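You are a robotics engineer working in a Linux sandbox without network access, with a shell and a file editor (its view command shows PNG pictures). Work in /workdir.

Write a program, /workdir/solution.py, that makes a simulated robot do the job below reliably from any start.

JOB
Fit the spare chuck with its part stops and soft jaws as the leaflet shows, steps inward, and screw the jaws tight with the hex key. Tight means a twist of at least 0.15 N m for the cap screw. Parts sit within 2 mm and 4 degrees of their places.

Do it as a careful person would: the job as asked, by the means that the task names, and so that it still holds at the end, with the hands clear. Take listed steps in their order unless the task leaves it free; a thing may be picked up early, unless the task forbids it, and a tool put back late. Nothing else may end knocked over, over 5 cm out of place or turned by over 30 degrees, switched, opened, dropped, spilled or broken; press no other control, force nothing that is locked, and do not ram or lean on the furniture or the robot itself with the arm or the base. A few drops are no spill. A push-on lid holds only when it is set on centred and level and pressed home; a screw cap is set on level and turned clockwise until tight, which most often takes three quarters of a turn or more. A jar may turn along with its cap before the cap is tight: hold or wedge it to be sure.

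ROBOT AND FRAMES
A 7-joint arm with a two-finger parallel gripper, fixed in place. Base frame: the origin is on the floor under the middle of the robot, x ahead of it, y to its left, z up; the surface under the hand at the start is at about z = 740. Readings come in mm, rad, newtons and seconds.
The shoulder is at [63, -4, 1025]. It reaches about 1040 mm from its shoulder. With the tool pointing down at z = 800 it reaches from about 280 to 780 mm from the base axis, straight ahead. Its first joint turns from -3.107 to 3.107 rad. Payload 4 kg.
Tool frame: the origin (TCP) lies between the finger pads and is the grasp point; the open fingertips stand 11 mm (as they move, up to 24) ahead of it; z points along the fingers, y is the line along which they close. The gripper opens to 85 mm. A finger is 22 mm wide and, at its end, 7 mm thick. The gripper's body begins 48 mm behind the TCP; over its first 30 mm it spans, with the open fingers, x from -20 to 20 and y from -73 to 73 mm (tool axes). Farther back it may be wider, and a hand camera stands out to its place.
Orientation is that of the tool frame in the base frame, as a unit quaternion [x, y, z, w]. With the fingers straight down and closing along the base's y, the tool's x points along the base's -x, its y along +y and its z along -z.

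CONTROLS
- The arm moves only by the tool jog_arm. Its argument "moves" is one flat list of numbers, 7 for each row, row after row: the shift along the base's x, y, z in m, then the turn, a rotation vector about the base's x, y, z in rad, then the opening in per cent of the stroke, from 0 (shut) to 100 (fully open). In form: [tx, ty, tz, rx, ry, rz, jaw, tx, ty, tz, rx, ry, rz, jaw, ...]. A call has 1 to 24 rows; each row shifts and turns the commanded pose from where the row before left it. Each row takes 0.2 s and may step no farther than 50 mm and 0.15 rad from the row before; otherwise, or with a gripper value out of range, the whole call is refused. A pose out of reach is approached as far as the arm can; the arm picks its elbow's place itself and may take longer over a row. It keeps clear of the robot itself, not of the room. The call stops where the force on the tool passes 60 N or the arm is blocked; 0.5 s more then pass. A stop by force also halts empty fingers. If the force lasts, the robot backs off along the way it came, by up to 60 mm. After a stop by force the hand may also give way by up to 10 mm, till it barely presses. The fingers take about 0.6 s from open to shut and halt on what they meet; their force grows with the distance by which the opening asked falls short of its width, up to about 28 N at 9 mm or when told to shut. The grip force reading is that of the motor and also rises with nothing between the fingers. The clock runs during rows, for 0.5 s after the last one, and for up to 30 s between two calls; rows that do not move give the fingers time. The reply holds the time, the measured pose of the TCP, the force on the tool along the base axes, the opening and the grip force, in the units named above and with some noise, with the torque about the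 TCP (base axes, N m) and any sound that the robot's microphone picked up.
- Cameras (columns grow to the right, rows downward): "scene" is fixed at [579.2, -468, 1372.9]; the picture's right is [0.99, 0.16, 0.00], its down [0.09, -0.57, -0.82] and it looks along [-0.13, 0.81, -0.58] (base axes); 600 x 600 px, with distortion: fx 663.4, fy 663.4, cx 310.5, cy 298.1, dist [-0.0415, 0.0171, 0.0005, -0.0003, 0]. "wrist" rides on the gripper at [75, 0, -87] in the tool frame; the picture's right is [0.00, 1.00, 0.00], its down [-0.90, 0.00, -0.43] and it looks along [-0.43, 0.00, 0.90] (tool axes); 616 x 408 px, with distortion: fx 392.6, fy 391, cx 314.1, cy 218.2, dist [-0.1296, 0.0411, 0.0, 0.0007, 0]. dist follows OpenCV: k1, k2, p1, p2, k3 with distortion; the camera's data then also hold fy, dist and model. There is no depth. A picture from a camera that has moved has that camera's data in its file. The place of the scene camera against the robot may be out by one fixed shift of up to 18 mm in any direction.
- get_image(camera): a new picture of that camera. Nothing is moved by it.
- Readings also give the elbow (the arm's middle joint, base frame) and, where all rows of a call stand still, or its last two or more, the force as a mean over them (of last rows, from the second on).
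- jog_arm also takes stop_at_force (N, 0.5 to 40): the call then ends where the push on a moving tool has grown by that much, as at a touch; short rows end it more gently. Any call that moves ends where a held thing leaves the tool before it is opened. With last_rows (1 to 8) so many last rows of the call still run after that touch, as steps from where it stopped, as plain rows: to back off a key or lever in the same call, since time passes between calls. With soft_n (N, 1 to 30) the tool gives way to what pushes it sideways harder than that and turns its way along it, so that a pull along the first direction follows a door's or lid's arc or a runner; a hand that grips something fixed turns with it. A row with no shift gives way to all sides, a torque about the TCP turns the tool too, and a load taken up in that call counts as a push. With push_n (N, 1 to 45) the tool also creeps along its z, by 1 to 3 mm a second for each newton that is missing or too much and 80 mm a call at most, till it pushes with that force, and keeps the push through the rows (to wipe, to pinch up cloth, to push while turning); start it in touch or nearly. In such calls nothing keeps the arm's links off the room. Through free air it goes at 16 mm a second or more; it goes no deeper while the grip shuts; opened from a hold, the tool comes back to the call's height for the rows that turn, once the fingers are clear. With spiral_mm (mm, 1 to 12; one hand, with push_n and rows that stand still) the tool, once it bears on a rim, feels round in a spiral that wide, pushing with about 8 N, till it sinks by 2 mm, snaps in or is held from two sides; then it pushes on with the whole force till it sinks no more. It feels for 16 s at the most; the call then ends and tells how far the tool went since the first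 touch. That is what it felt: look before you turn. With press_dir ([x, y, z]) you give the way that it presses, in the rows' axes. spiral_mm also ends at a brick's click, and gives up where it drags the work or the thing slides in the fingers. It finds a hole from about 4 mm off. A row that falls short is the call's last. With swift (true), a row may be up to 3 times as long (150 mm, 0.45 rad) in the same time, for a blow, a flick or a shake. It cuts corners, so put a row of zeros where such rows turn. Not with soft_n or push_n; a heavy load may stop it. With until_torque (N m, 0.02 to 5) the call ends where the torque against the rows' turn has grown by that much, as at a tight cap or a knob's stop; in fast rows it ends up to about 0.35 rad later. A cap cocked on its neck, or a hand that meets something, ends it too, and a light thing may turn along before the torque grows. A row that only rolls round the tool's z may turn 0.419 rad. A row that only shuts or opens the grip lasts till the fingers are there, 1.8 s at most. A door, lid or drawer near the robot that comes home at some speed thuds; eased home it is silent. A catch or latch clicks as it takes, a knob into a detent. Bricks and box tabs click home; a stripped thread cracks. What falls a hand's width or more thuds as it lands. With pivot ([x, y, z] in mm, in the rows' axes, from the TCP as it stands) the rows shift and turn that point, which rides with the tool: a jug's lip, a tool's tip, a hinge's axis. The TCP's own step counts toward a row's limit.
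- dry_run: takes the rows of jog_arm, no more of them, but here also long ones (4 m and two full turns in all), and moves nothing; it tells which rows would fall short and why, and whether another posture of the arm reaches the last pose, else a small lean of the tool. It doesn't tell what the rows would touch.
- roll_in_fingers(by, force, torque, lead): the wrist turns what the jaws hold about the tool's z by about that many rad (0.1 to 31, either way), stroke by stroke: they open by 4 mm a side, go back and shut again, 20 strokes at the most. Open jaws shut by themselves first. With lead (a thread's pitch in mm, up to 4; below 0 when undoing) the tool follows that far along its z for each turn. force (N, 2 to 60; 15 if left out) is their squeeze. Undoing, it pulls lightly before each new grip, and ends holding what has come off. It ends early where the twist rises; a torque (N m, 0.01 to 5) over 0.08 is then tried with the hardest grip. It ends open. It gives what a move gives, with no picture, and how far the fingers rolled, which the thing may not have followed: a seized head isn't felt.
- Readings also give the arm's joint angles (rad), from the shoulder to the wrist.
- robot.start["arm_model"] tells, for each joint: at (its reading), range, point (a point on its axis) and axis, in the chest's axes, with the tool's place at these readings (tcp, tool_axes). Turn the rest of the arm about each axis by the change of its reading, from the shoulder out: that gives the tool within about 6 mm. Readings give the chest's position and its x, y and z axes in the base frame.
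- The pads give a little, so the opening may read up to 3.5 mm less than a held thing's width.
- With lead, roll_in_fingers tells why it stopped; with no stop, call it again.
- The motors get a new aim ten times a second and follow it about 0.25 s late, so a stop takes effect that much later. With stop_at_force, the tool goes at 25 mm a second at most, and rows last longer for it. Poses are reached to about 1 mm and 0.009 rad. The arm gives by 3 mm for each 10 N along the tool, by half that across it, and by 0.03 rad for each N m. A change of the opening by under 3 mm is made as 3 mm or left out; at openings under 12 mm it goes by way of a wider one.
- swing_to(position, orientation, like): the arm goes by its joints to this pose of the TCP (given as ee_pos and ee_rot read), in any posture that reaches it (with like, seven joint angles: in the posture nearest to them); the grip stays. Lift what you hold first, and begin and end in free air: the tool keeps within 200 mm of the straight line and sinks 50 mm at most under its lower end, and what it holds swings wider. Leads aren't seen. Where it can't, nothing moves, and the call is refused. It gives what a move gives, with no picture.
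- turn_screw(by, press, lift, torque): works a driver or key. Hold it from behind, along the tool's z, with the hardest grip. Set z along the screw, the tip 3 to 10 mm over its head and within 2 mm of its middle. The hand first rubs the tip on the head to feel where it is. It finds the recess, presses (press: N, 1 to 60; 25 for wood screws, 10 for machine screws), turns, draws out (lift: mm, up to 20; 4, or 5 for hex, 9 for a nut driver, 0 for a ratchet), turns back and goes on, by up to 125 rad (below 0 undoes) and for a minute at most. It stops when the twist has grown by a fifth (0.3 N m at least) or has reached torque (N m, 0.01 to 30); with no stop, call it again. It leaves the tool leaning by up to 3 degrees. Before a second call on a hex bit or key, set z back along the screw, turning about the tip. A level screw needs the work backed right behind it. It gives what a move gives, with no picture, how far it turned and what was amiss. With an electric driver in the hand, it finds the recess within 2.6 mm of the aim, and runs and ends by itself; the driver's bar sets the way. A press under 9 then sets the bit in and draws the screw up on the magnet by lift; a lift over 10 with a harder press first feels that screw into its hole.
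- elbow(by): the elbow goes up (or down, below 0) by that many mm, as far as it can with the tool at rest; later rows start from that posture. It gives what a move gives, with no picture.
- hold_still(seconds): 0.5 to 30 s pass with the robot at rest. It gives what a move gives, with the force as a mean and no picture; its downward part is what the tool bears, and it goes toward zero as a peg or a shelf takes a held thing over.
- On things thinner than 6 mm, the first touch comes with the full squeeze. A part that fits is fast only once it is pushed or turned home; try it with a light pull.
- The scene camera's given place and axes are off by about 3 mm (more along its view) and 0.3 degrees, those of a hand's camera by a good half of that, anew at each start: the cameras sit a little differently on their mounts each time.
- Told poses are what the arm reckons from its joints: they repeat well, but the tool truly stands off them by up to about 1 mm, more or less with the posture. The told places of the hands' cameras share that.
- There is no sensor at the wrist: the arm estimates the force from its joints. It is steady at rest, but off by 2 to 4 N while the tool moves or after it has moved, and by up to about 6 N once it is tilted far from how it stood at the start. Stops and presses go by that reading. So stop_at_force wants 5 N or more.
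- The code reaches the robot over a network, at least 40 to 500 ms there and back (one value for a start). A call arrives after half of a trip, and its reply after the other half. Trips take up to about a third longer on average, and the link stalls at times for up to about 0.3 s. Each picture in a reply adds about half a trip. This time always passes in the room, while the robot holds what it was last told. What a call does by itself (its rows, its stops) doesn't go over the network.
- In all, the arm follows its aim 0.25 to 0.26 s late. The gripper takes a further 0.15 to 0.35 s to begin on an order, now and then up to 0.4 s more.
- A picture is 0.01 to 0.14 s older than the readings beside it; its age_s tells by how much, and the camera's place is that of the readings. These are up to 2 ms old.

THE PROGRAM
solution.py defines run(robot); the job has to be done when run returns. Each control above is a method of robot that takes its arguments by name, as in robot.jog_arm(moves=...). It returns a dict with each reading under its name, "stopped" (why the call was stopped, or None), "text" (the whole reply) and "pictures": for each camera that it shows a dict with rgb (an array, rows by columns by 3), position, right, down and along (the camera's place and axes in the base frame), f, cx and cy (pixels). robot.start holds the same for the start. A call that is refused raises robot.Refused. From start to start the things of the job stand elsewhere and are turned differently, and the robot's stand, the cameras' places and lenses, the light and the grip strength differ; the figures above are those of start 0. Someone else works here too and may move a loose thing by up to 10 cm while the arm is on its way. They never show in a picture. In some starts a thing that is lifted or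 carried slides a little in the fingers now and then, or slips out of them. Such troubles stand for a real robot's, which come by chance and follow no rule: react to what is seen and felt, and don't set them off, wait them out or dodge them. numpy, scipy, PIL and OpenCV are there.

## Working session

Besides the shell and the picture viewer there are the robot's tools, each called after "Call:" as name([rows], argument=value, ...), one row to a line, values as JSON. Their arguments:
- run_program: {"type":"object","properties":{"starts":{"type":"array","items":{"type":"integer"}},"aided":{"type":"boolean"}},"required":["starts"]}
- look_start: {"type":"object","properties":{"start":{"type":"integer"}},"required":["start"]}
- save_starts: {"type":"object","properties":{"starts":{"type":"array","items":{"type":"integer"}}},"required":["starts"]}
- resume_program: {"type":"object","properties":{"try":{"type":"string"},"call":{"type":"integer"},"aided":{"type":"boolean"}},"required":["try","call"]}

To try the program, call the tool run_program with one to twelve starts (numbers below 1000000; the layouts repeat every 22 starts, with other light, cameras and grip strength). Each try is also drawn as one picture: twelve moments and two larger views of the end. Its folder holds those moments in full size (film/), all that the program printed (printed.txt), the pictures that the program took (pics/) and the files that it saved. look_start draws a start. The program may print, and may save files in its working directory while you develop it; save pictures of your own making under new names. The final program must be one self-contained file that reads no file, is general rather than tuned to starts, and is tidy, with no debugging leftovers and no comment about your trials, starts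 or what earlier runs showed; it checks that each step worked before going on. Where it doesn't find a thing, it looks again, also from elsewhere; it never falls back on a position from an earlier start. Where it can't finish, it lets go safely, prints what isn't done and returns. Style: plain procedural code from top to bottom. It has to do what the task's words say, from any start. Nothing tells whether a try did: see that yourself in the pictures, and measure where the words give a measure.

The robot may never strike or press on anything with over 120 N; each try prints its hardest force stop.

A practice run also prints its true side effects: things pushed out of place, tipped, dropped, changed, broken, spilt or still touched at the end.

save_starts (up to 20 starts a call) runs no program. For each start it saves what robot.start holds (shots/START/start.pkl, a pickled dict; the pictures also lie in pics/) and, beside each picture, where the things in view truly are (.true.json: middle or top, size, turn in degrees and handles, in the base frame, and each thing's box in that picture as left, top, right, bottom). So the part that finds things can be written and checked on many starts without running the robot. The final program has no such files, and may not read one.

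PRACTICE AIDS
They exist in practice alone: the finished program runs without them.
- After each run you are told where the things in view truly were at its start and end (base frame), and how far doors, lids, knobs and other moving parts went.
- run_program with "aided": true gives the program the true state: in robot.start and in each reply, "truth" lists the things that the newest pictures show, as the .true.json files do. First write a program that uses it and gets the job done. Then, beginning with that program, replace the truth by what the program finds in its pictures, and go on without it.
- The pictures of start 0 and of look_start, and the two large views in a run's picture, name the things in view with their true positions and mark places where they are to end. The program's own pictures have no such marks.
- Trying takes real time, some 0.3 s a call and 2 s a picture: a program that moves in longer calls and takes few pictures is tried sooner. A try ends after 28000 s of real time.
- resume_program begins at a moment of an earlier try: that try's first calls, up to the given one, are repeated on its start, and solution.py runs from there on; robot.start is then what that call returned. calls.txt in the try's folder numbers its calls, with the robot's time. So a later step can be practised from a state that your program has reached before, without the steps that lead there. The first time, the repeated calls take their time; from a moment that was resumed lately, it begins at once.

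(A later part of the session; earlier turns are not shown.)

```bash
cd /workdir; cat dev/p0_head* dev/p6_plan*
```

```text
"""Fit the spare chuck: part stops, soft jaws (steps inward), cap screws, then tighten with the hex key.

Lengths are in mm and angles in rad. A pose is a 4 x 4 matrix in the base frame. A thing is a dict
with its kind and its pose T. The dict `job` carries the robot and all that is known of the table.
"""
from functools import lru_cache
from itertools import product

import cv2
import numpy as np
from scipy.optimize import linear_sum_assignment
from scipy.spatial.transform import Rotation



# ---------------------------------------------------------------- choosing grips

STANDOFF, RISE, DRAG = 70.0, 45.0, 40.0
# Where each kind may be gripped: the point between the pads, its width there, a cost, and the headings of the tool's x.
ACROSS, BY_ENDS = [rot_z(0), rot_z(np.pi)], [rot_z(np.pi / 2), rot_z(-np.pi / 2)]
GRIP_POINTS = {
    'stop': [((0, 0, 31), 16, 0, ACROSS[:1]), ((0, 0, 20.5), 41, 4, [LYING['stop'].T @ R for R in BY_ENDS])],
    'screw': [((0, 0, 39), 13, 0, ACROSS[:1]), ((0, 0, 22), 7.4, 3.5, ACROSS[:1]),
              ((0, 0, 21.7), 44, 3, [LYING['screw'].T @ R for R in BY_ENDS])],
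    'jaw': [((2, 0, 19), 26, 0, ACROSS), ((0, 0, 14), 56, 1.5, BY_ENDS)],
    'key': [((0, 0, 85.5), 16, 0, ACROSS), ((0, 0, 85.5), 70, 0.8, BY_ENDS)],
}
SPARE_POINTS = {
    'stop': [((0, 0, 19), 16, 0.5, ACROSS[:1]), ((0, 0, 36), 16, 0.5, ACROSS[:1]), ((0, 0, 5), 10, 1.5, ACROSS[:1])],
    'screw': [((0, 0, z), 7.4, cost, ACROSS[:1]) for z, cost in ((5, 2), (13, 1), (22, 0), (29, 0))],
    'jaw': [((x, 0, z), 26, 1.5, ACROSS) for x, z in ((-18, 11), (18, 9), (18, 21), (0, 9))]
           + [((x, y, 15), 30, 1, [ON_SIDE @ R for R in ACROSS]) for x in (-4, 18) for y in (-4, 4)],
    'key': [((x, 0, 85.5), 16, 1, ACROSS) for x in (-24, 24)]
           + [((0, 0, z), 6.5, 2.5, ACROSS + BY_ENDS) for z in (40, 60)]
           + [((x, 0, 85.5), 19, 1.5, [ON_SIDE @ R for R in ACROSS]) for x in (-24, 24)],
}
# Where that point may lie on the pads: along the tool's x, behind the fingertips, a cost.
PAD_SPOTS = [(0, 10, 0), (0, 5, 0.5), (7, 4, 0.7), (-7, 4, 0.7), (8.5, 2.5, 2), (-8.5, 2.5, 2)]
# For each block: what its holes take, their places along it, the height of their floors and their depth.
HOLES = {'key block': (['key'], [0], 6, 40), 'stop block': (['stop'], [-45.5, 0, 45.5], 9, 13),
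         'screw block': (['screw', 'key'], [-45.5, 0, 45.5], 6, 20)}
# How each kind may be set down on the table, and how one that has fallen may be, to right it by stages.
# A stop or the key that stands upside down is let go tipped, so that it lies down.
TIPPED = [rot([side * 3 * np.pi / 4, 0, 0]) for side in (1, -1)]
TABLE_TURNS = {'jaw': [np.eye(3)], 'screw': [LYING['screw']], 'stop': [], 'key': []}
FALLEN_TURNS = {'jaw': [np.eye(3), ON_SIDE, ON_SIDE.T, rot_y(np.pi / 2)], 'screw': [LYING['screw']],
                'stop': [LYING['stop'], TIPPED[0]], 'key': [LYING['key'], LYING['key'] @ rot_z(np.pi)] + TIPPED}
SPINS = np.array([frame(0, rot_z(k * np.pi / 12)) for k in range(24)])
TABLE = {'kind': 'table', 'T': np.eye(4)}


def make_hold(point, width, cost, turn, lean, x, back):
    tool = frame(point, turn @ hand_axes(0, lean)) @ frame([-x, 0, back - finger_tip(width)])
    return {'grip': inverse(tool), 'point': point, 'width': width, 'cost': cost, 'tight': False}


def holds_at(kind, points):
    """All ways to hold a thing of this kind at these points. A hold's grip is the thing's pose in the tool frame."""
    every = [make_hold(point, width, cost + more, turn, lean, x, back) for point, width, cost, turns in points
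             for turn in turns for lean in np.radians(np.arange(-165, 181, 15)) for x, back, more in PAD_SPOTS]
    body = solids([{'kind': 'hand', 'T': np.eye(4)}])
    return [hold for hold in every if distance(body, load_skin(kind, hold['grip'])).min() > 4
            and distance(solids([{'kind': kind, 'T': hold['grip']}]), hand_skin(hold['width'] + 2)).min() > 0.5]


@lru_cache(maxsize=None)
def holds(kind):
    return holds_at(kind, GRIP_POINTS[kind])


@lru_cache(maxsize=None)
def tight_holds(kind):
    """The holds for a tight spot: at more points, and with less room and more slant allowed."""
    return [dict(hold, tight=True) for hold in holds(kind) + holds_at(kind, SPARE_POINTS[kind])]


def driving_holds():
    """The holds on the ends of the key's handle, with its shaft along the tool's z and in the camera's view."""
    return [make_hold((0, 0, 85.5), 70, 0, turn, 0, 0, 26) for turn in BY_ENDS]


def tool_poses(kind, pose, hold):
    """The tool poses with level fingers that have this hold on a thing at that pose, each with a cost for its lean."""
    poses = pose @ SPINS[:24 if kind in ('stop', 'screw') else 1] @ inverse(hold['grip'])
    poses = poses[(np.abs(poses[:, 2, 1]) < (0.65 if hold['tight'] else 0.3)) & (poses[:, 2, 2] < 0.2)]
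    return list(zip(3 * (1 + poses[:, 2, 2]) + 5 * np.abs(poses[:, 2, 1]), poses))


def failures(job, T):
    """A cost for each time that a tool pose much like this one has not worked."""
    return 3 * sum(unlike(T, other, 50) < 20 for other in job['failed'])


def best_stance(job, solid, poses, hold, rise):
    """Of these tool poses, the best to come to along the fingers and to leave upward, or the other way round."""
    width, least, best = hold['width'], 0.5 if hold['tight'] else 1.5, {'cost': np.inf}
    options = []
    for cost, T in poses:
        stations = (shifted(T, rise * UP), backed(T, STANDOFF), T)
        if max(map(span, stations)) < REACH and room(job, solid, T, hand_skin(width)[::7], 7.0) > least:
            options.append((cost + failures(job, T) + max(posture(station)[0] for station in stations), T))
    for cost, T in sorted(options, key=lambda option: option[0]):
        for extra in (14, 8, 5) if hold['tight'] else (14, 8):
            if cost + 7 / extra - 0.5 >= best['cost']:
                break
            checks = [(backed(T, by), width + extra) for by in (0, 20, 45, STANDOFF)]
            checks += [(shifted(T, by * UP), width) for by in (0, 15, rise)]
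            gap = np.inf
            for pose, opening in checks:
                gap = min(gap, room(job, solid, pose, hand_skin(opening), 7.0)) if gap > least else gap
            total = cost + 7 / extra - 0.5 + max(8 - gap, 0) ** 2 / 20
            if gap > least and total < best['cost']:
                best = {'cost': total, 'T': T, 'opening': min(width + extra, FULL_OPENING)}
    return best


def make_seat(anchor, pose, depth, release=None):
    """A place for a thing: it is let go at the pose release, after sinking that deep, and then rests at the pose."""
    undo, release = inverse(anchor['T']), pose if release is None else release
    return {'anchor': anchor, 'rest': undo @ pose, 'release': undo @ release, 'depth': depth}


def seat_pose(seat, which='rest'):
    return seat['anchor']['T'] @ seat[which]


def plan_move(job, solid, part, seat, choices, memo):
    """The best of these holds for taking the part to the seat, with the stances at both ends.
    Without a seat the part is only taken; a part in the hand keeps its hold."""
    ends = [] if part is job['held'] else [(part['T'], part['seat']['depth'] if part.get('seat') else 0)]
    ends += [] if seat is None else [(seat_pose(seat, 'release'), seat['depth'])]
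    options = []
    for hold in [dict(part, cost=0, tight=True)] if part is job['held'] else choices:
        poses = [tool_poses(part['kind'], pose, hold) for pose, _ in ends]
        if poses and all(poses):
            options.append((hold['cost'] + sum(min(cost for cost, _ in some) for some in poses), hold, poses))
    best = {'cost': np.inf}
    for least, hold, poses in sorted(options, key=lambda option: option[0]):
        if least >= best['cost']:
            break
        cost, stances = hold['cost'], []
        for (pose, depth), some in zip(ends, poses):
            name, rise = (pose.tobytes(), hold['grip'].tobytes()), max(RISE, depth + 22)
            if cost < best['cost']:
                if name not in memo:
                    memo[name] = dict(best_stance(job, solid, some, hold, rise), rise=rise)
                cost, stances = cost + memo[name]['cost'], stances + [memo[name]]
        if cost < best['cost']:
            best = {'cost': cost, 'part': part, 'seat': seat, 'hold': hold, 'take': stances[0], 'put': stances[-1]}
    return best


def free_spots(job, solid, near, count):
    """Bare spots of the table within easy reach, as near as may be to that point."""
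    disc = np.array([r * heading(a) for r in (0, 30, 60) for a in np.arange(12) * np.pi / 6]) + 8 * UP
    spots = [SHOULDER * FLAT + r * heading(a) + job['top'] * UP
             for r in range(380, 640, 30) for a in np.arange(-2, 2, 0.05)]
    spots = [(np.linalg.norm(p - near) / 20 + abs(np.linalg.norm((p - SHOULDER)[:2]) - 480) / 15
              - min(distance(solid, p + disc).min(), 25), p) for p in spots if on_table(job, p, 70)]
    chosen = []
    for _, p in sorted(spots, key=lambda spot: spot[0]):
        fresh = all(np.linalg.norm(p - other) > 100 for other in chosen)
        if len(chosen) < count and fresh and distance(solid, p + disc).min() > 0:
            chosen.append(p)
    return chosen


def holes(job, kind):
    """The holes in the blocks that take this kind: the block, the middle of the hole's floor, and its depth."""
    for block in job['things']:
        kinds, places, floor, depth = HOLES.get(block['kind'], ([], [], 0, 0))
        if kind in kinds:
            yield from ((block, apply(block['T'], [x, 0, floor]), depth) for x in places)


def hole_seats(block, hole, depth, kind):
    """The ways to stand a thing in a block's hole. The key is loose in a screw's, so it is leant toward the robot."""
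    pivot, tilt = frame(hole + depth / 2 * UP), np.cross(heading(outward(hole)), UP)
    angles = (0.12, 0.05) if kind == 'key' and block['kind'] != 'key block' else (0, 0)
    rest, release = (pivot @ frame(0, rot(angle * tilt)) @ frame(-depth / 2 * UP) for angle in angles)
    return [make_seat(block, rest @ spin, depth, release @ spin) for spin in SPINS[::2 if kind == 'key' else 24]]


def table_seats(job, solid, part, turns):
    return [make_seat(TABLE, resting(part['kind'], spin[:3, :3] @ turn, spot)['T'], 0)
            for spot in free_spots(job, solid, part['T'][:3, 3], 2) for turn in turns for spin in SPINS[::2]]


def stopovers(job, solid, part):
    """Seats where a part can wait for a new grip: empty holes in the blocks, or bare table."""
    kind, seats = part['kind'], []
    for block, hole, depth in holes(job, kind):
        if distance(solid, (hole + (depth + 10) * UP)[None])[0] > 8 and np.linalg.norm(hole - part['T'][:3, 3]) > 20:
            seats += hole_seats(block, hole, depth, kind)
    return seats + table_seats(job, solid, part, (FALLEN_TURNS if part.get('fallen') else TABLE_TURNS)[kind])


def plan_stopover(job, solid, part, seat, choices):
    """The best move to a stopover from which the part can go on to the seat in one of these holds."""
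    best, memo = {'cost': np.inf}, {}
    for stopover in stopovers(job, solid, part):
        move = plan_move(job, solid, part, stopover, holds(part['kind']), memo)
        if move['cost'] < best['cost']:
            waiting = {'kind': part['kind'], 'T': seat_pose(stopover), 'seat': stopover}
            onward = plan_move(job, solid, waiting, seat, choices, memo)
            move['cost'] += min(onward['cost'], 30 - 10 * waiting['T'][2, 2])
            best = min(best, move, key=lambda m: m['cost'])
    return best


def plan_next(job, parts, seats, choices):
    """The next move toward having one of the parts on each of the seats. Its cost is inf if there is none."""
    memo, solid = {}, [obstacles(job, part) for part in parts]
    moves = [[plan_move(job, others, part, seat, choices, memo) for seat in seats]
             for part, others in zip(parts, solid)]
    costs = np.minimum([[move['cost'] for move in row] for row in moves], 12)
    pairs = sorted(zip(*linear_sum_assignment(costs)), key=lambda pair: costs[pair])
    i, k = pairs[0]
    if costs[i, k] < 6:
        return moves[i][k]
    detour = plan_stopover(job, solid[i], parts[i], seats[k], choices)
    return moves[i][k] if moves[i][k]['cost'] < detour['cost'] + 2 else detour


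def plan_drag(job, part):
    """How to slide a part into the open with the shut fingertips on its back: the tool's pose there, and the way.
    A screw is best drawn head first. Chance has a say, so that a way that did not work is not taken again and again."""
    solid, points = obstacles(job, part), load_skin(part['kind'], part['T'])
    central = points[np.linalg.norm((points - middle(part))[:, :2], axis=1) < 8]
    top, upper = middle(part) * FLAT + central[:, 2].max() * UP, points[points[:, 2] > points[:, 2].min() + 2]
    turns, options = bearing(part['T'][:3, 2]) + np.arange(12) * np.pi / 6, []
    for way in [heading(a) for a in turns if on_table(job, top + DRAG * heading(a), 30)]:
        gaps = np.array([distance(solid, upper + share * DRAG * way).min() for share in (0, 0.15, 0.3, 0.6, 1)])
        gain = np.minimum(gaps, 25).mean() / 2 + 4 * (way @ part['T'][:3, 2]) * (part['kind'] == 'screw')
        gain += job['random'].uniform(0, 5)
        if gaps.min() > min(gaps[0], 1) - 1:
            for yaw, lean in product(turns, (0, 0.3, 0.6, 0.9)):
                T = frame(top, hand_axes(yaw, lean)) @ frame([10 * (lean > 0), 0, -finger_tip(0)])
                options.append((posture(T)[0] + lean - gain, T, DRAG * way))
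    for cost, T, way in sorted(options, key=lambda option: option[0]):
        poses = [shifted(T, by) for by in (UP, way / 2, way, 20 * UP, RISE * UP)]
        gaps = [room(job, solid, pose, hand_skin(0)) for pose in poses]
        if cost < np.inf and min(gaps) > 0.5 and gaps[-1] > 5 and max(map(span, poses)) < REACH:
            return T, way
    job['duds'].append(middle(part))
    forget(job, part)
    raise RuntimeError(f"no way to get at the {part['kind']}")
```

```bash
cd /workdir; cat dev/p7_handle*
```

```text
# ---------------------------------------------------------------- measuring from close by

def of_kind(job, kind):
    return [thing for thing in job['things'] if thing['kind'] == kind]


def on_chuck(thing):
    return bool(thing.get('seat')) and thing['seat']['anchor']['kind'] == 'chuck'


def judged(thing, pics, solid):
    score, views = agreement(thing, pics, solid, even=thing['kind'] in BLOCKS)
    return dict(thing, score=score, views=views)


def absent(seen, least=0.35):
    return seen['views'] > 0.3 and seen['score'] < least


def refit_anchor(job, anchor, pics):
    """The chuck or a block as these pictures show it, which takes out the arm's own error in that posture."""
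    if anchor['kind'] == 'table':
        return dict(anchor, score=0, views=0)
    solid = solids([thing for thing in job['things'] if thing is not anchor and thing['kind'] != 'master jaw'])
    spread = [1, 1, 0.5, 0, 0, 0.002] if anchor['kind'] == 'chuck' else [2, 2, 0.3, 0, 0, 0.02]
    seen = judged(fit(anchor, pics, solid, spread, (6, 4, 3)), pics, solid)
    log('  anchor', anchor['kind'], seen['T'][:3, 3] - anchor['T'][:3, 3], round(seen['score'], 2), round(seen['views'], 2))
    return seen if seen['score'] > 0.4 and seen['views'] > 0.15 else dict(seen, T=anchor['T'])


def refit(job, thing, pics):
    """The thing as these pictures show it near its known pose, with a score and the number of views."""
    solid, seat = obstacles(job, thing), thing.get('seat')
    if seat and seat['anchor']['kind'] in BLOCKS:
        motion = refit_anchor(job, seat['anchor'], pics)['T'] @ inverse(seat['anchor']['T'])
        thing, tilt = dict(thing, T=motion @ thing['T']), 1.5 / seat['depth']
        pivot = frame(apply(thing['T'], seat['depth'] / 2 * UP))
        return judged(fit(thing, pics, solid, [0.4, 0.4, 0, tilt, tilt, 0.1], (12, 8, 5, 3), pivot), pics, solid)
    if on_chuck(thing) and thing['kind'] == 'screw':
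        # An empty counterbore looks like a head that is flush with the jaw, so the two are weighed against each other.
        seen, flush = (judged(fit(dict(thing, T=T), pics, solid, [0.5, 0.5, 0.3, 0, 0, 0], (4, 3)), pics, solid)
                       for T in (thing['T'], shifted(thing['T'], -10 * UP)))
        return dict(seen, score=0.4 + seen['score'] - max(flush['score'], 0.25))
    if on_chuck(thing):
        return judged(fit(thing, pics, solid, [1.5, 1.5, 1.5, 0.02, 0.02, 0.03], (6, 4, 3)), pics, solid)
    if thing.get('fallen'):
        return judged(fit(thing, pics, solid, [1, 1, 0, 0, 0, 0.03], (4, 3)), pics, solid)
    return judged(fit(thing, pics, solid, [3, 3, 0, 0, 0, 0.1], (8, 5, 3)), pics, solid)


def check_grip(job, pics, stuck=False, rim=None):
    """Measure how the held thing lies between the fingers, as it may have slid down or swung there.
    The key is also sought along the ways that were down while the hand turned. If the thing's tip stands
    on a rim, that height tells the slide, and the picture has only to tell the swing."""
    held, tool, solid = job['held'], tool_pose(job), obstacles(job)
    pads = frame(apply(held['T'], held['point']), hand_axes(bearing(tool[:3, 1]) + np.pi / 2))
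    down = pads[:3, :3].T @ tool[:3, :3] @ held['down']
    turned = np.arctan2(down[0], down[2]) if held['kind'] == 'key' else 0
    ways = [rot_y(a) @ UP for a in np.linspace(0, turned, int(abs(turned) / 0.5) + 1)]
    slides, play = [0 * UP] + [far * way for far in (3, 6, 10) for way in ways], 2
    if rim is not None:
        slides, play = [(held['T'][2, 3] - rim) * UP], 0.3
    angles = (0, 0.07, -0.07, 0.14, -0.14, 0.22, -0.22, 0.3, -0.3) if stuck or held['kind'] == 'key' else (0,)
    tries = []
    for angle, slide in product(angles, slides):
        start = dict(held, T=pads @ frame(slide, rot_y(angle)) @ inverse(pads) @ held['T'])
        seen = fit(start, pics, solid, [1.5 if slide[0] else 0.6, 0.3, play, 0.005, 0.025, 0], (8, 5, 3), pads)
        change = inverse(pads) @ seen['T'] @ inverse(held['T']) @ pads
        doubt = 0.1 * max(ramp(abs(change[2, 3] - slides[0][2]), 0.5, 2), ramp(abs(change[0, 3]), 1.5, 3))
        doubt += 0.15 * ramp(abs(change[0, 2]), 0.01, 0.06)
        tries.append((agreement(seen, pics, solid, even=True)[0] - doubt, seen['T']))
        if tries[-1][0] > 0.78:
            break
    score, T = max(tries, key=lambda option: option[0])
    log('  grip', len(tries), (inverse(pads) @ T @ inverse(held['T']) @ pads)[:3, 3], np.degrees(turn_between(inverse(pads) @ held['T'], inverse(pads) @ T))[1].round(1), 'tip', T[:3, 3] - held['T'][:3, 3], np.round(agreement(held, pics, solid), 2), round(score, 2))
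    note('grip', job, pics, rim=rim)
    if score > 0.3:
        held.update(T=T, grip=inverse(tool) @ T)
    log('   ', tell(held))


# ---------------------------------------------------------------- picking and placing

def take(job, move):
    """Look at the part on the way in, grip it and lift it."""
    part, hold, stance = move['part'], move['hold'], move['take']
    goal = stance['T']
    job['failed'].append(goal)
    set_fingers(job, stance['opening'])
    travel(job, backed(goal, STANDOFF))
    for away, least in ((18, 0.35), (0, 0.1)):
        pics = [look(job)]
        seen = refit(job, part, pics)
        log('  seen', seen['T'][:3, 3] - part['T'][:3, 3], round(seen['views'], 2), tell(seen))
        note('take', job, pics, part=part)
        if absent(seen, least) and not part.get('fallen'):
            raise RuntimeError(f"the {part['kind']} is not where it was")
        if seen['views'] > 0.2 and not absent(seen):
            goal, part['T'] = seen['T'] @ inverse(part['T']) @ goal, seen['T']
        if feel(job, backed(goal, away), step=5 if away else 3) > 3:
            raise RuntimeError('the fingers met something')
    set_fingers(job, 0.0)
    width = job['reading']['gripper_width']
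    if not -3.5 < width - hold['width'] < 2:
        job['duds'].append(middle(part))
        raise RuntimeError(f"the {part['kind']} was not caught")
    job['failed'].pop()
    missed = inverse(tool_pose(job)) @ goal
    grip = frame(missed[:3, 3] * [1, 0, 1], rot_y(rot_vector(missed[:3, :3])[1])) @ hold['grip']
    part.update(grip=grip, point=hold['point'], width=width, down=-goal[2, :3], seat=None)
    job['held'] = part
    jog(job, shifted(job['aim'], stance['rise'] * UP), 8)


def sink(job, release, depth):
    """Lower what is held to the pose release, trying round about if it meets a rim. Tells whether it got there."""
    held, slack = job['held'], min(depth / 2, 5) if depth else 5
    asides = [0] + [0.9 * heading(a) for a in (0, 2.1, 4.2)] + [1.7 * heading(a) for a in range(1, 7)]
    for k, aside in enumerate(asides):
        goal = shifted(release, aside) @ inverse(held['grip'])
        jog(job, shifted(goal, (depth + 5) * UP), 5)
        feel(job, shifted(goal, -1.5 * UP), force=8.0, step=2.5)
        log('  sunk', k, held['T'][:3, 3] - release[:3, 3])
        if held['T'][2, 3] - release[2, 3] > slack and k % 4 == 0:
            rim = release[2, 3] + depth
            check_grip(job, [look(job)], True, rim if depth > 10 and -2 < held['T'][2, 3] - rim < 12 else None)
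        if held['T'][2, 3] - release[2, 3] < slack:
            return True
        jog(job, shifted(job['aim'], 4 * UP), 5)
    return False


def let_go(job, opening):
    job['held'] = None
    set_fingers(job, opening)
    jog(job, backed(job['aim'], 20), 5)
    jog(job, backed(job['aim'], STANDOFF - 20))


def put(job, move):
    """Carry the held part over its seat, aim it by a picture, set it in, let go and see that it stays."""
    part, seat, stance = move['part'], move['seat'], move['put']
    place = inverse(seat['anchor']['T']) @ stance['T'] @ move['hold']['grip']
    travel(job, shifted(stance['T'], stance['rise'] * UP))
    for _ in range(2):
        pics = [look(job)]
        check_grip(job, pics)
        anchor = refit_anchor(job, seat['anchor'], pics)
        if anchor['kind'] in BLOCKS and absent(anchor):
            forget(job, seat['anchor'])
            raise RuntimeError(f"the {anchor['kind']} is not where it was")
        release = anchor['T'] @ place
        jog(job, shifted(release, (seat['depth'] + 16) * UP) @ inverse(part['grip']))
        if sink(job, release, seat['depth']):
            break
        jog(job, shifted(release, stance['rise'] * UP) @ inverse(part['grip']), 10)
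    else:
        job['failed'].append(stance['T'])
        raise RuntimeError(f"the {part['kind']} does not go in")
    let_go(job, stance['opening'])
    if part.get('fallen') and seat['anchor'] is TABLE:
        forget(job, part)
        return search(job, middle(part))
    part.update(T=seat_pose(seat), seat=seat, fallen=False)
    pics = [look(job)]
    seen = refit(job, part, pics)
    log('  placed', seen['T'][:3, 3] - part['T'][:3, 3], round(seen['views'], 2), tell(seen))
    note('placed', job, pics, part=part)
    if absent(seen):
        raise RuntimeError(f"the {part['kind']} did not stay in its place")


def put_down(job):
    """Set down what the hand holds: in a hole or as it rests best, or else on the table just as it is held."""
    held = job['held']
    for count in range(4):
        solid = obstacles(job)
        moves = [dict(plan_move(job, solid, held, seat, [], {}), bonus=10 + 5 * seat_pose(seat)[2, 2])
                 for seat in (stopovers(job, solid, held) if count < 3 else [])]
        moves += [dict(plan_move(job, solid, held, seat, [], {}), bonus=0)
                  for seat in table_seats(job, solid, held, [held['T'][:3, :3]])]
        move = min(moves, key=lambda m: m['cost'] - m['bonus'], default={'cost': np.inf})
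        if move['cost'] == np.inf:
            return
        held['fallen'] = held.get('fallen') or not move['bonus']
        try:
            log('PUT DOWN', desc(move))
            return put(job, move)
        except RuntimeError as trouble:
            log('PRINT in put_down', trouble)
            if not job['held']:
                return
            back_off(job)


def drag_out(job, part):
    """Slide a part that the fingers cannot get round out of its corner, and look where it has got to."""
    T, way = plan_drag(job, part)
    log('DRAG', tell(part), T[:3, 3], T[:3, 2], way)
    set_fingers(job, 0.0)
    travel(job, shifted(T, RISE * UP))
    feel(job, shifted(T, -4 * UP))
    follow(job, [job['aim']] * 3 + line(job['aim'], shifted(job['aim'], way), 3), push_n=6, press_dir=[0, 0, -1])
    back_off(job)
    forget(job, part)
    search(job, middle(part) + way)


def advance(job, parts, seats, choices):
    """Make one move toward having the parts on the seats, and tell whether it brought one there.
    The seat None stands for the hand. A part in a tight spot is first lifted out with any grip at all, or slid out."""
    move = plan_next(job, parts, seats, choices)
    milestone(job)
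    if move['cost'] == np.inf and job['held'] is None:
        lifts = [plan_move(job, obstacles(job, part), part, None, tight_holds(part['kind']), {}) for part in parts]
        lift = min(lifts, key=lambda m: m['cost'])
        if lift['cost'] == np.inf:
            drag_out(job, parts[0])
            return False
        log('LIFT', desc(lift))
        take(job, lift)
        move = plan_next(job, [job['held']], seats, choices)
    if move['cost'] == np.inf:
        put_down(job)
        return False
    log('MOVE', desc(move))
    if job['held'] is None:
        take(job, move)
    if move['seat'] is not None:
        put(job, move)
    return any(move['seat'] is seat for seat in seats)


# ---------------------------------------------------------------- keeping track, and troubles

# From where a spot is looked at: the turn round it and the slant.
THREE_SIDES = [(-1.8, -0.35), (0, 0), (1.8, -0.35)]
FIVE_SIDES = [(-2.1, -0.43), (-0.7, -0.43), (0, 0.15), (0.7, -0.43), (2.1, -0.43)]


def lodge(job, thing):
    """Note whether a thing sits properly on one of the chuck's seats or stands in a block's hole."""
    kind, thing['seat'] = thing['kind'], None
    for seat in job['seats'].get(kind, []):
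        there = dict(thing, T=seat_pose(seat))
        shift, turn = middle(thing) - middle(there), np.abs(turn_between(thing['T'], there['T']))
        play, turn = (1.5, turn) if kind == 'jaw' else (3, turn[:2])
        if np.abs(shift[:2]).max() < 2 and shift[2] < play and max(turn) < 0.07:
            thing.update(there, seat=seat)
    for block, hole, depth in holes(job, kind):
        if np.linalg.norm(thing['T'][:3, 3] - hole) < 5 and thing['T'][2, 2] > 0.95:
            thing['T'] = shifted(thing['T'], (hole - thing['T'][:3, 3]) * UP)
            thing['seat'] = make_seat(block, thing['T'], depth)


def empty_seats(job, kind):
    return [seat for seat in job['seats'][kind] if not any(part.get('seat') is seat for part in of_kind(job, kind))]


def fastened(job, thing):
    """Whether a thing is a screw that the key has turned in, or the jaw under such a screw."""
    screwed = [seat_pose(seat) for seat in job['seats']['screw'] if seat['sunk']]
    return on_chuck(thing) and any(apart(T, thing['T']) < 3 for T in screwed)


def missing(job):
    return [kind for kind, count in COUNTS.items() if len(of_kind(job, kind)) < count]


def circle(job, spot, away, sides):
    set_fingers(job, FULL_OPENING)
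    return [pic for turn, slant in sides for pic in look_at(job, spot, away, outward(spot) + turn, slant)]


def restock(job, pics):
    """Check the known things and the empty seats against these pictures, and strike out what is gone."""
    note('restock', job, pics)
    for thing in job['things']:
        if thing['kind'] in COUNTS and not thing.get('fallen') and not fastened(job, thing):
            seen = refit(job, thing, pics)
            if seen['views'] > 0.5 and seen['score'] < 0.45:
                log('  gone', tell(seen))
                forget(job, thing)
            elif seen['views'] > 0.9:
                if on_chuck(thing): log('  seated', middle(seen) - middle(thing), np.degrees(turn_between(thing['T'], seen['T'])), round(seen['views'], 1), tell(seen))
                was_seated, thing['T'] = on_chuck(thing), seen['T']
                lodge(job, thing)
                thing['fallen'] = was_seated and not on_chuck(thing)
    for kind in job['seats']:
        for seat in empty_seats(job, kind) if kind != 'screw' or not empty_seats(job, 'jaw') else []:
            seen = refit(job, {'kind': kind, 'T': seat_pose(seat), 'seat': seat}, pics)
            lodge(job, seen)
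            if kind in missing(job) and seen['views'] > 0.9 and seen['score'] > 0.55 and seen['seat'] is seat:
                log('  found on seat', tell(seen))
                job['things'].append(seen)


def candidates(job, pics, spot, margin):
    """The poses round the spot at which the pictures may show a missing part or the key, the likeliest first."""
    kinds = [kind for kind in missing(job) if kind not in BLOCKS and pics]
    usual = find(job, pics, kinds, area_round([spot], margin + 40, 1.5), job['things'])
    return ranked(job, usual + [thing for kind in kinds for thing in tumbles(job, kind, pics, spot, margin)], pics)


def examine(job, spot):
    """A list with the missing thing that close pictures of the spot suit best, however it lies."""
    pics = circle(job, spot, 220, FIVE_SIDES)
    likely = [turned for thing in candidates(job, pics, spot, 20)[:1] for turned in flipped(thing)]
    found = ranked(job, likely, pics)[:1]
    for thing in found:
        lowest = apply(thing['T'], all_corners(thing['kind']))[:, 2].min()
        thing['T'] = shifted(thing['T'], max(job['top'] - lowest, 0) * UP)
        lodge(job, thing)
        thing['fallen'] = not thing['seat']
        empty_grips = sum(np.linalg.norm(middle(thing) - p) < 12 for p in job['duds'])
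        thing['score'] += 0.15 * bool(thing['seat']) - 0.08 * empty_grips
        log('  examined', tell(thing), bool(thing['seat']))
    note('examine', job, pics, found=found)
    return found


def adopt(job, found, least):
    """Add the things with more than this score to the known ones, as far as such things are missing."""
    for thing in sorted(found, key=lambda thing: -thing['score']):
        taken = any(np.linalg.norm(middle(thing) - middle(other)) < 8 for other in job['things'])
        if thing['score'] > least and thing['kind'] in missing(job) and not taken:
            log('  found', tell(thing))
            job['things'].append(thing)


def search(job, first):
    """Take stock round that spot, and then farther and farther away from it as long as something is missing."""
    grid = [(0, 0)] + [(x, y) for x in (-110, 110, 320) for y in range(-550, 551, 220)]
    tiles = [apply(job['chuck']['T'], [x, y, 20 - CHUCK_HEIGHT]) for x, y in grid]
    tiles = [p for p in tiles if on_table(job, p, -60) and np.linalg.norm((p - SHOULDER)[:2]) < 900]
    visited, found = [], []
    for spot in [first] + sorted(tiles, key=lambda p: np.linalg.norm(p - first)):
        pics = circle(job, spot, 330, THREE_SIDES)
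        restock(job, pics)
        if pics and set(missing(job)) & set(BLOCKS):
            job['things'] += find(job, pics, BLOCKS, area_round([spot], 250, 3.0), job['things'])
        most = len(visited) + 2 + len(missing(job))
        for guess in candidates(job, pics, spot, 150):
            fresh = all(np.linalg.norm(middle(guess) - p) > 20 for p in visited + [middle(thing) for thing in found])
            if guess['score'] > 0.45 and guess['kind'] in missing(job) and fresh and len(visited) < most:
                log('  guess', tell(guess))
                visited.append(middle(guess))
                found += examine(job, middle(guess))
                adopt(job, found, 0.74)
        if not missing(job):
            return
    adopt(job, found, 0.58)


def back_off(job):
    """Take the hand out from among the things, along its fingers or upward."""
    here = job['aim'] = tool_pose(job)
    solid, points = obstacles(job), hand_skin(round(job['reading']['gripper_width']))
    ways = [60 * UP] if job['held'] else [-60 * here[:3, 2], 60 * UP]
    gaps = [room(job, solid, shifted(here, way / 3), points) - 50 * (span(shifted(here, way)) > REACH) for way in ways]
    feel(job, shifted(here, ways[np.argmax(gaps)]), force=25, step=5)
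    job['aim'] = tool_pose(job)


def free_hand(job):
    """Get the hand empty and clear of the things."""
    if job['held']:
        back_off(job)
        put_down(job)
    job['held'] = None
    set_fingers(job, min(max(job['opening'], job['reading']['gripper_width'] + 8), FULL_OPENING))
    back_off(job)


def recover(job):
    """After a trouble: look afresh at the things round that place, and seek what has fallen or is missing."""
    spot = apply(tool_pose(job), [0, 0, 50]) * FLAT + (job['top'] + 20) * UP
    milestone(job)
    free_hand(job)
    job['things'] = [thing for thing in job['things'] if not thing.get('fallen')]
    search(job, spot)


def persist(job, step, *arguments):
    """Do a step, and after a trouble look again and start it anew."""
    vain_searches = 0
    for count in range(16):
        try:
            if count:
                recover(job)
                vain_searches += bool(missing(job))
            return step(job, *arguments)
        except (RuntimeError, job['robot'].Refused) as trouble:
            print(f'trouble: {trouble}')
        if vain_searches == 3:
            raise RuntimeError('a lost thing was not found again')
    raise RuntimeError('too many troubles')
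```

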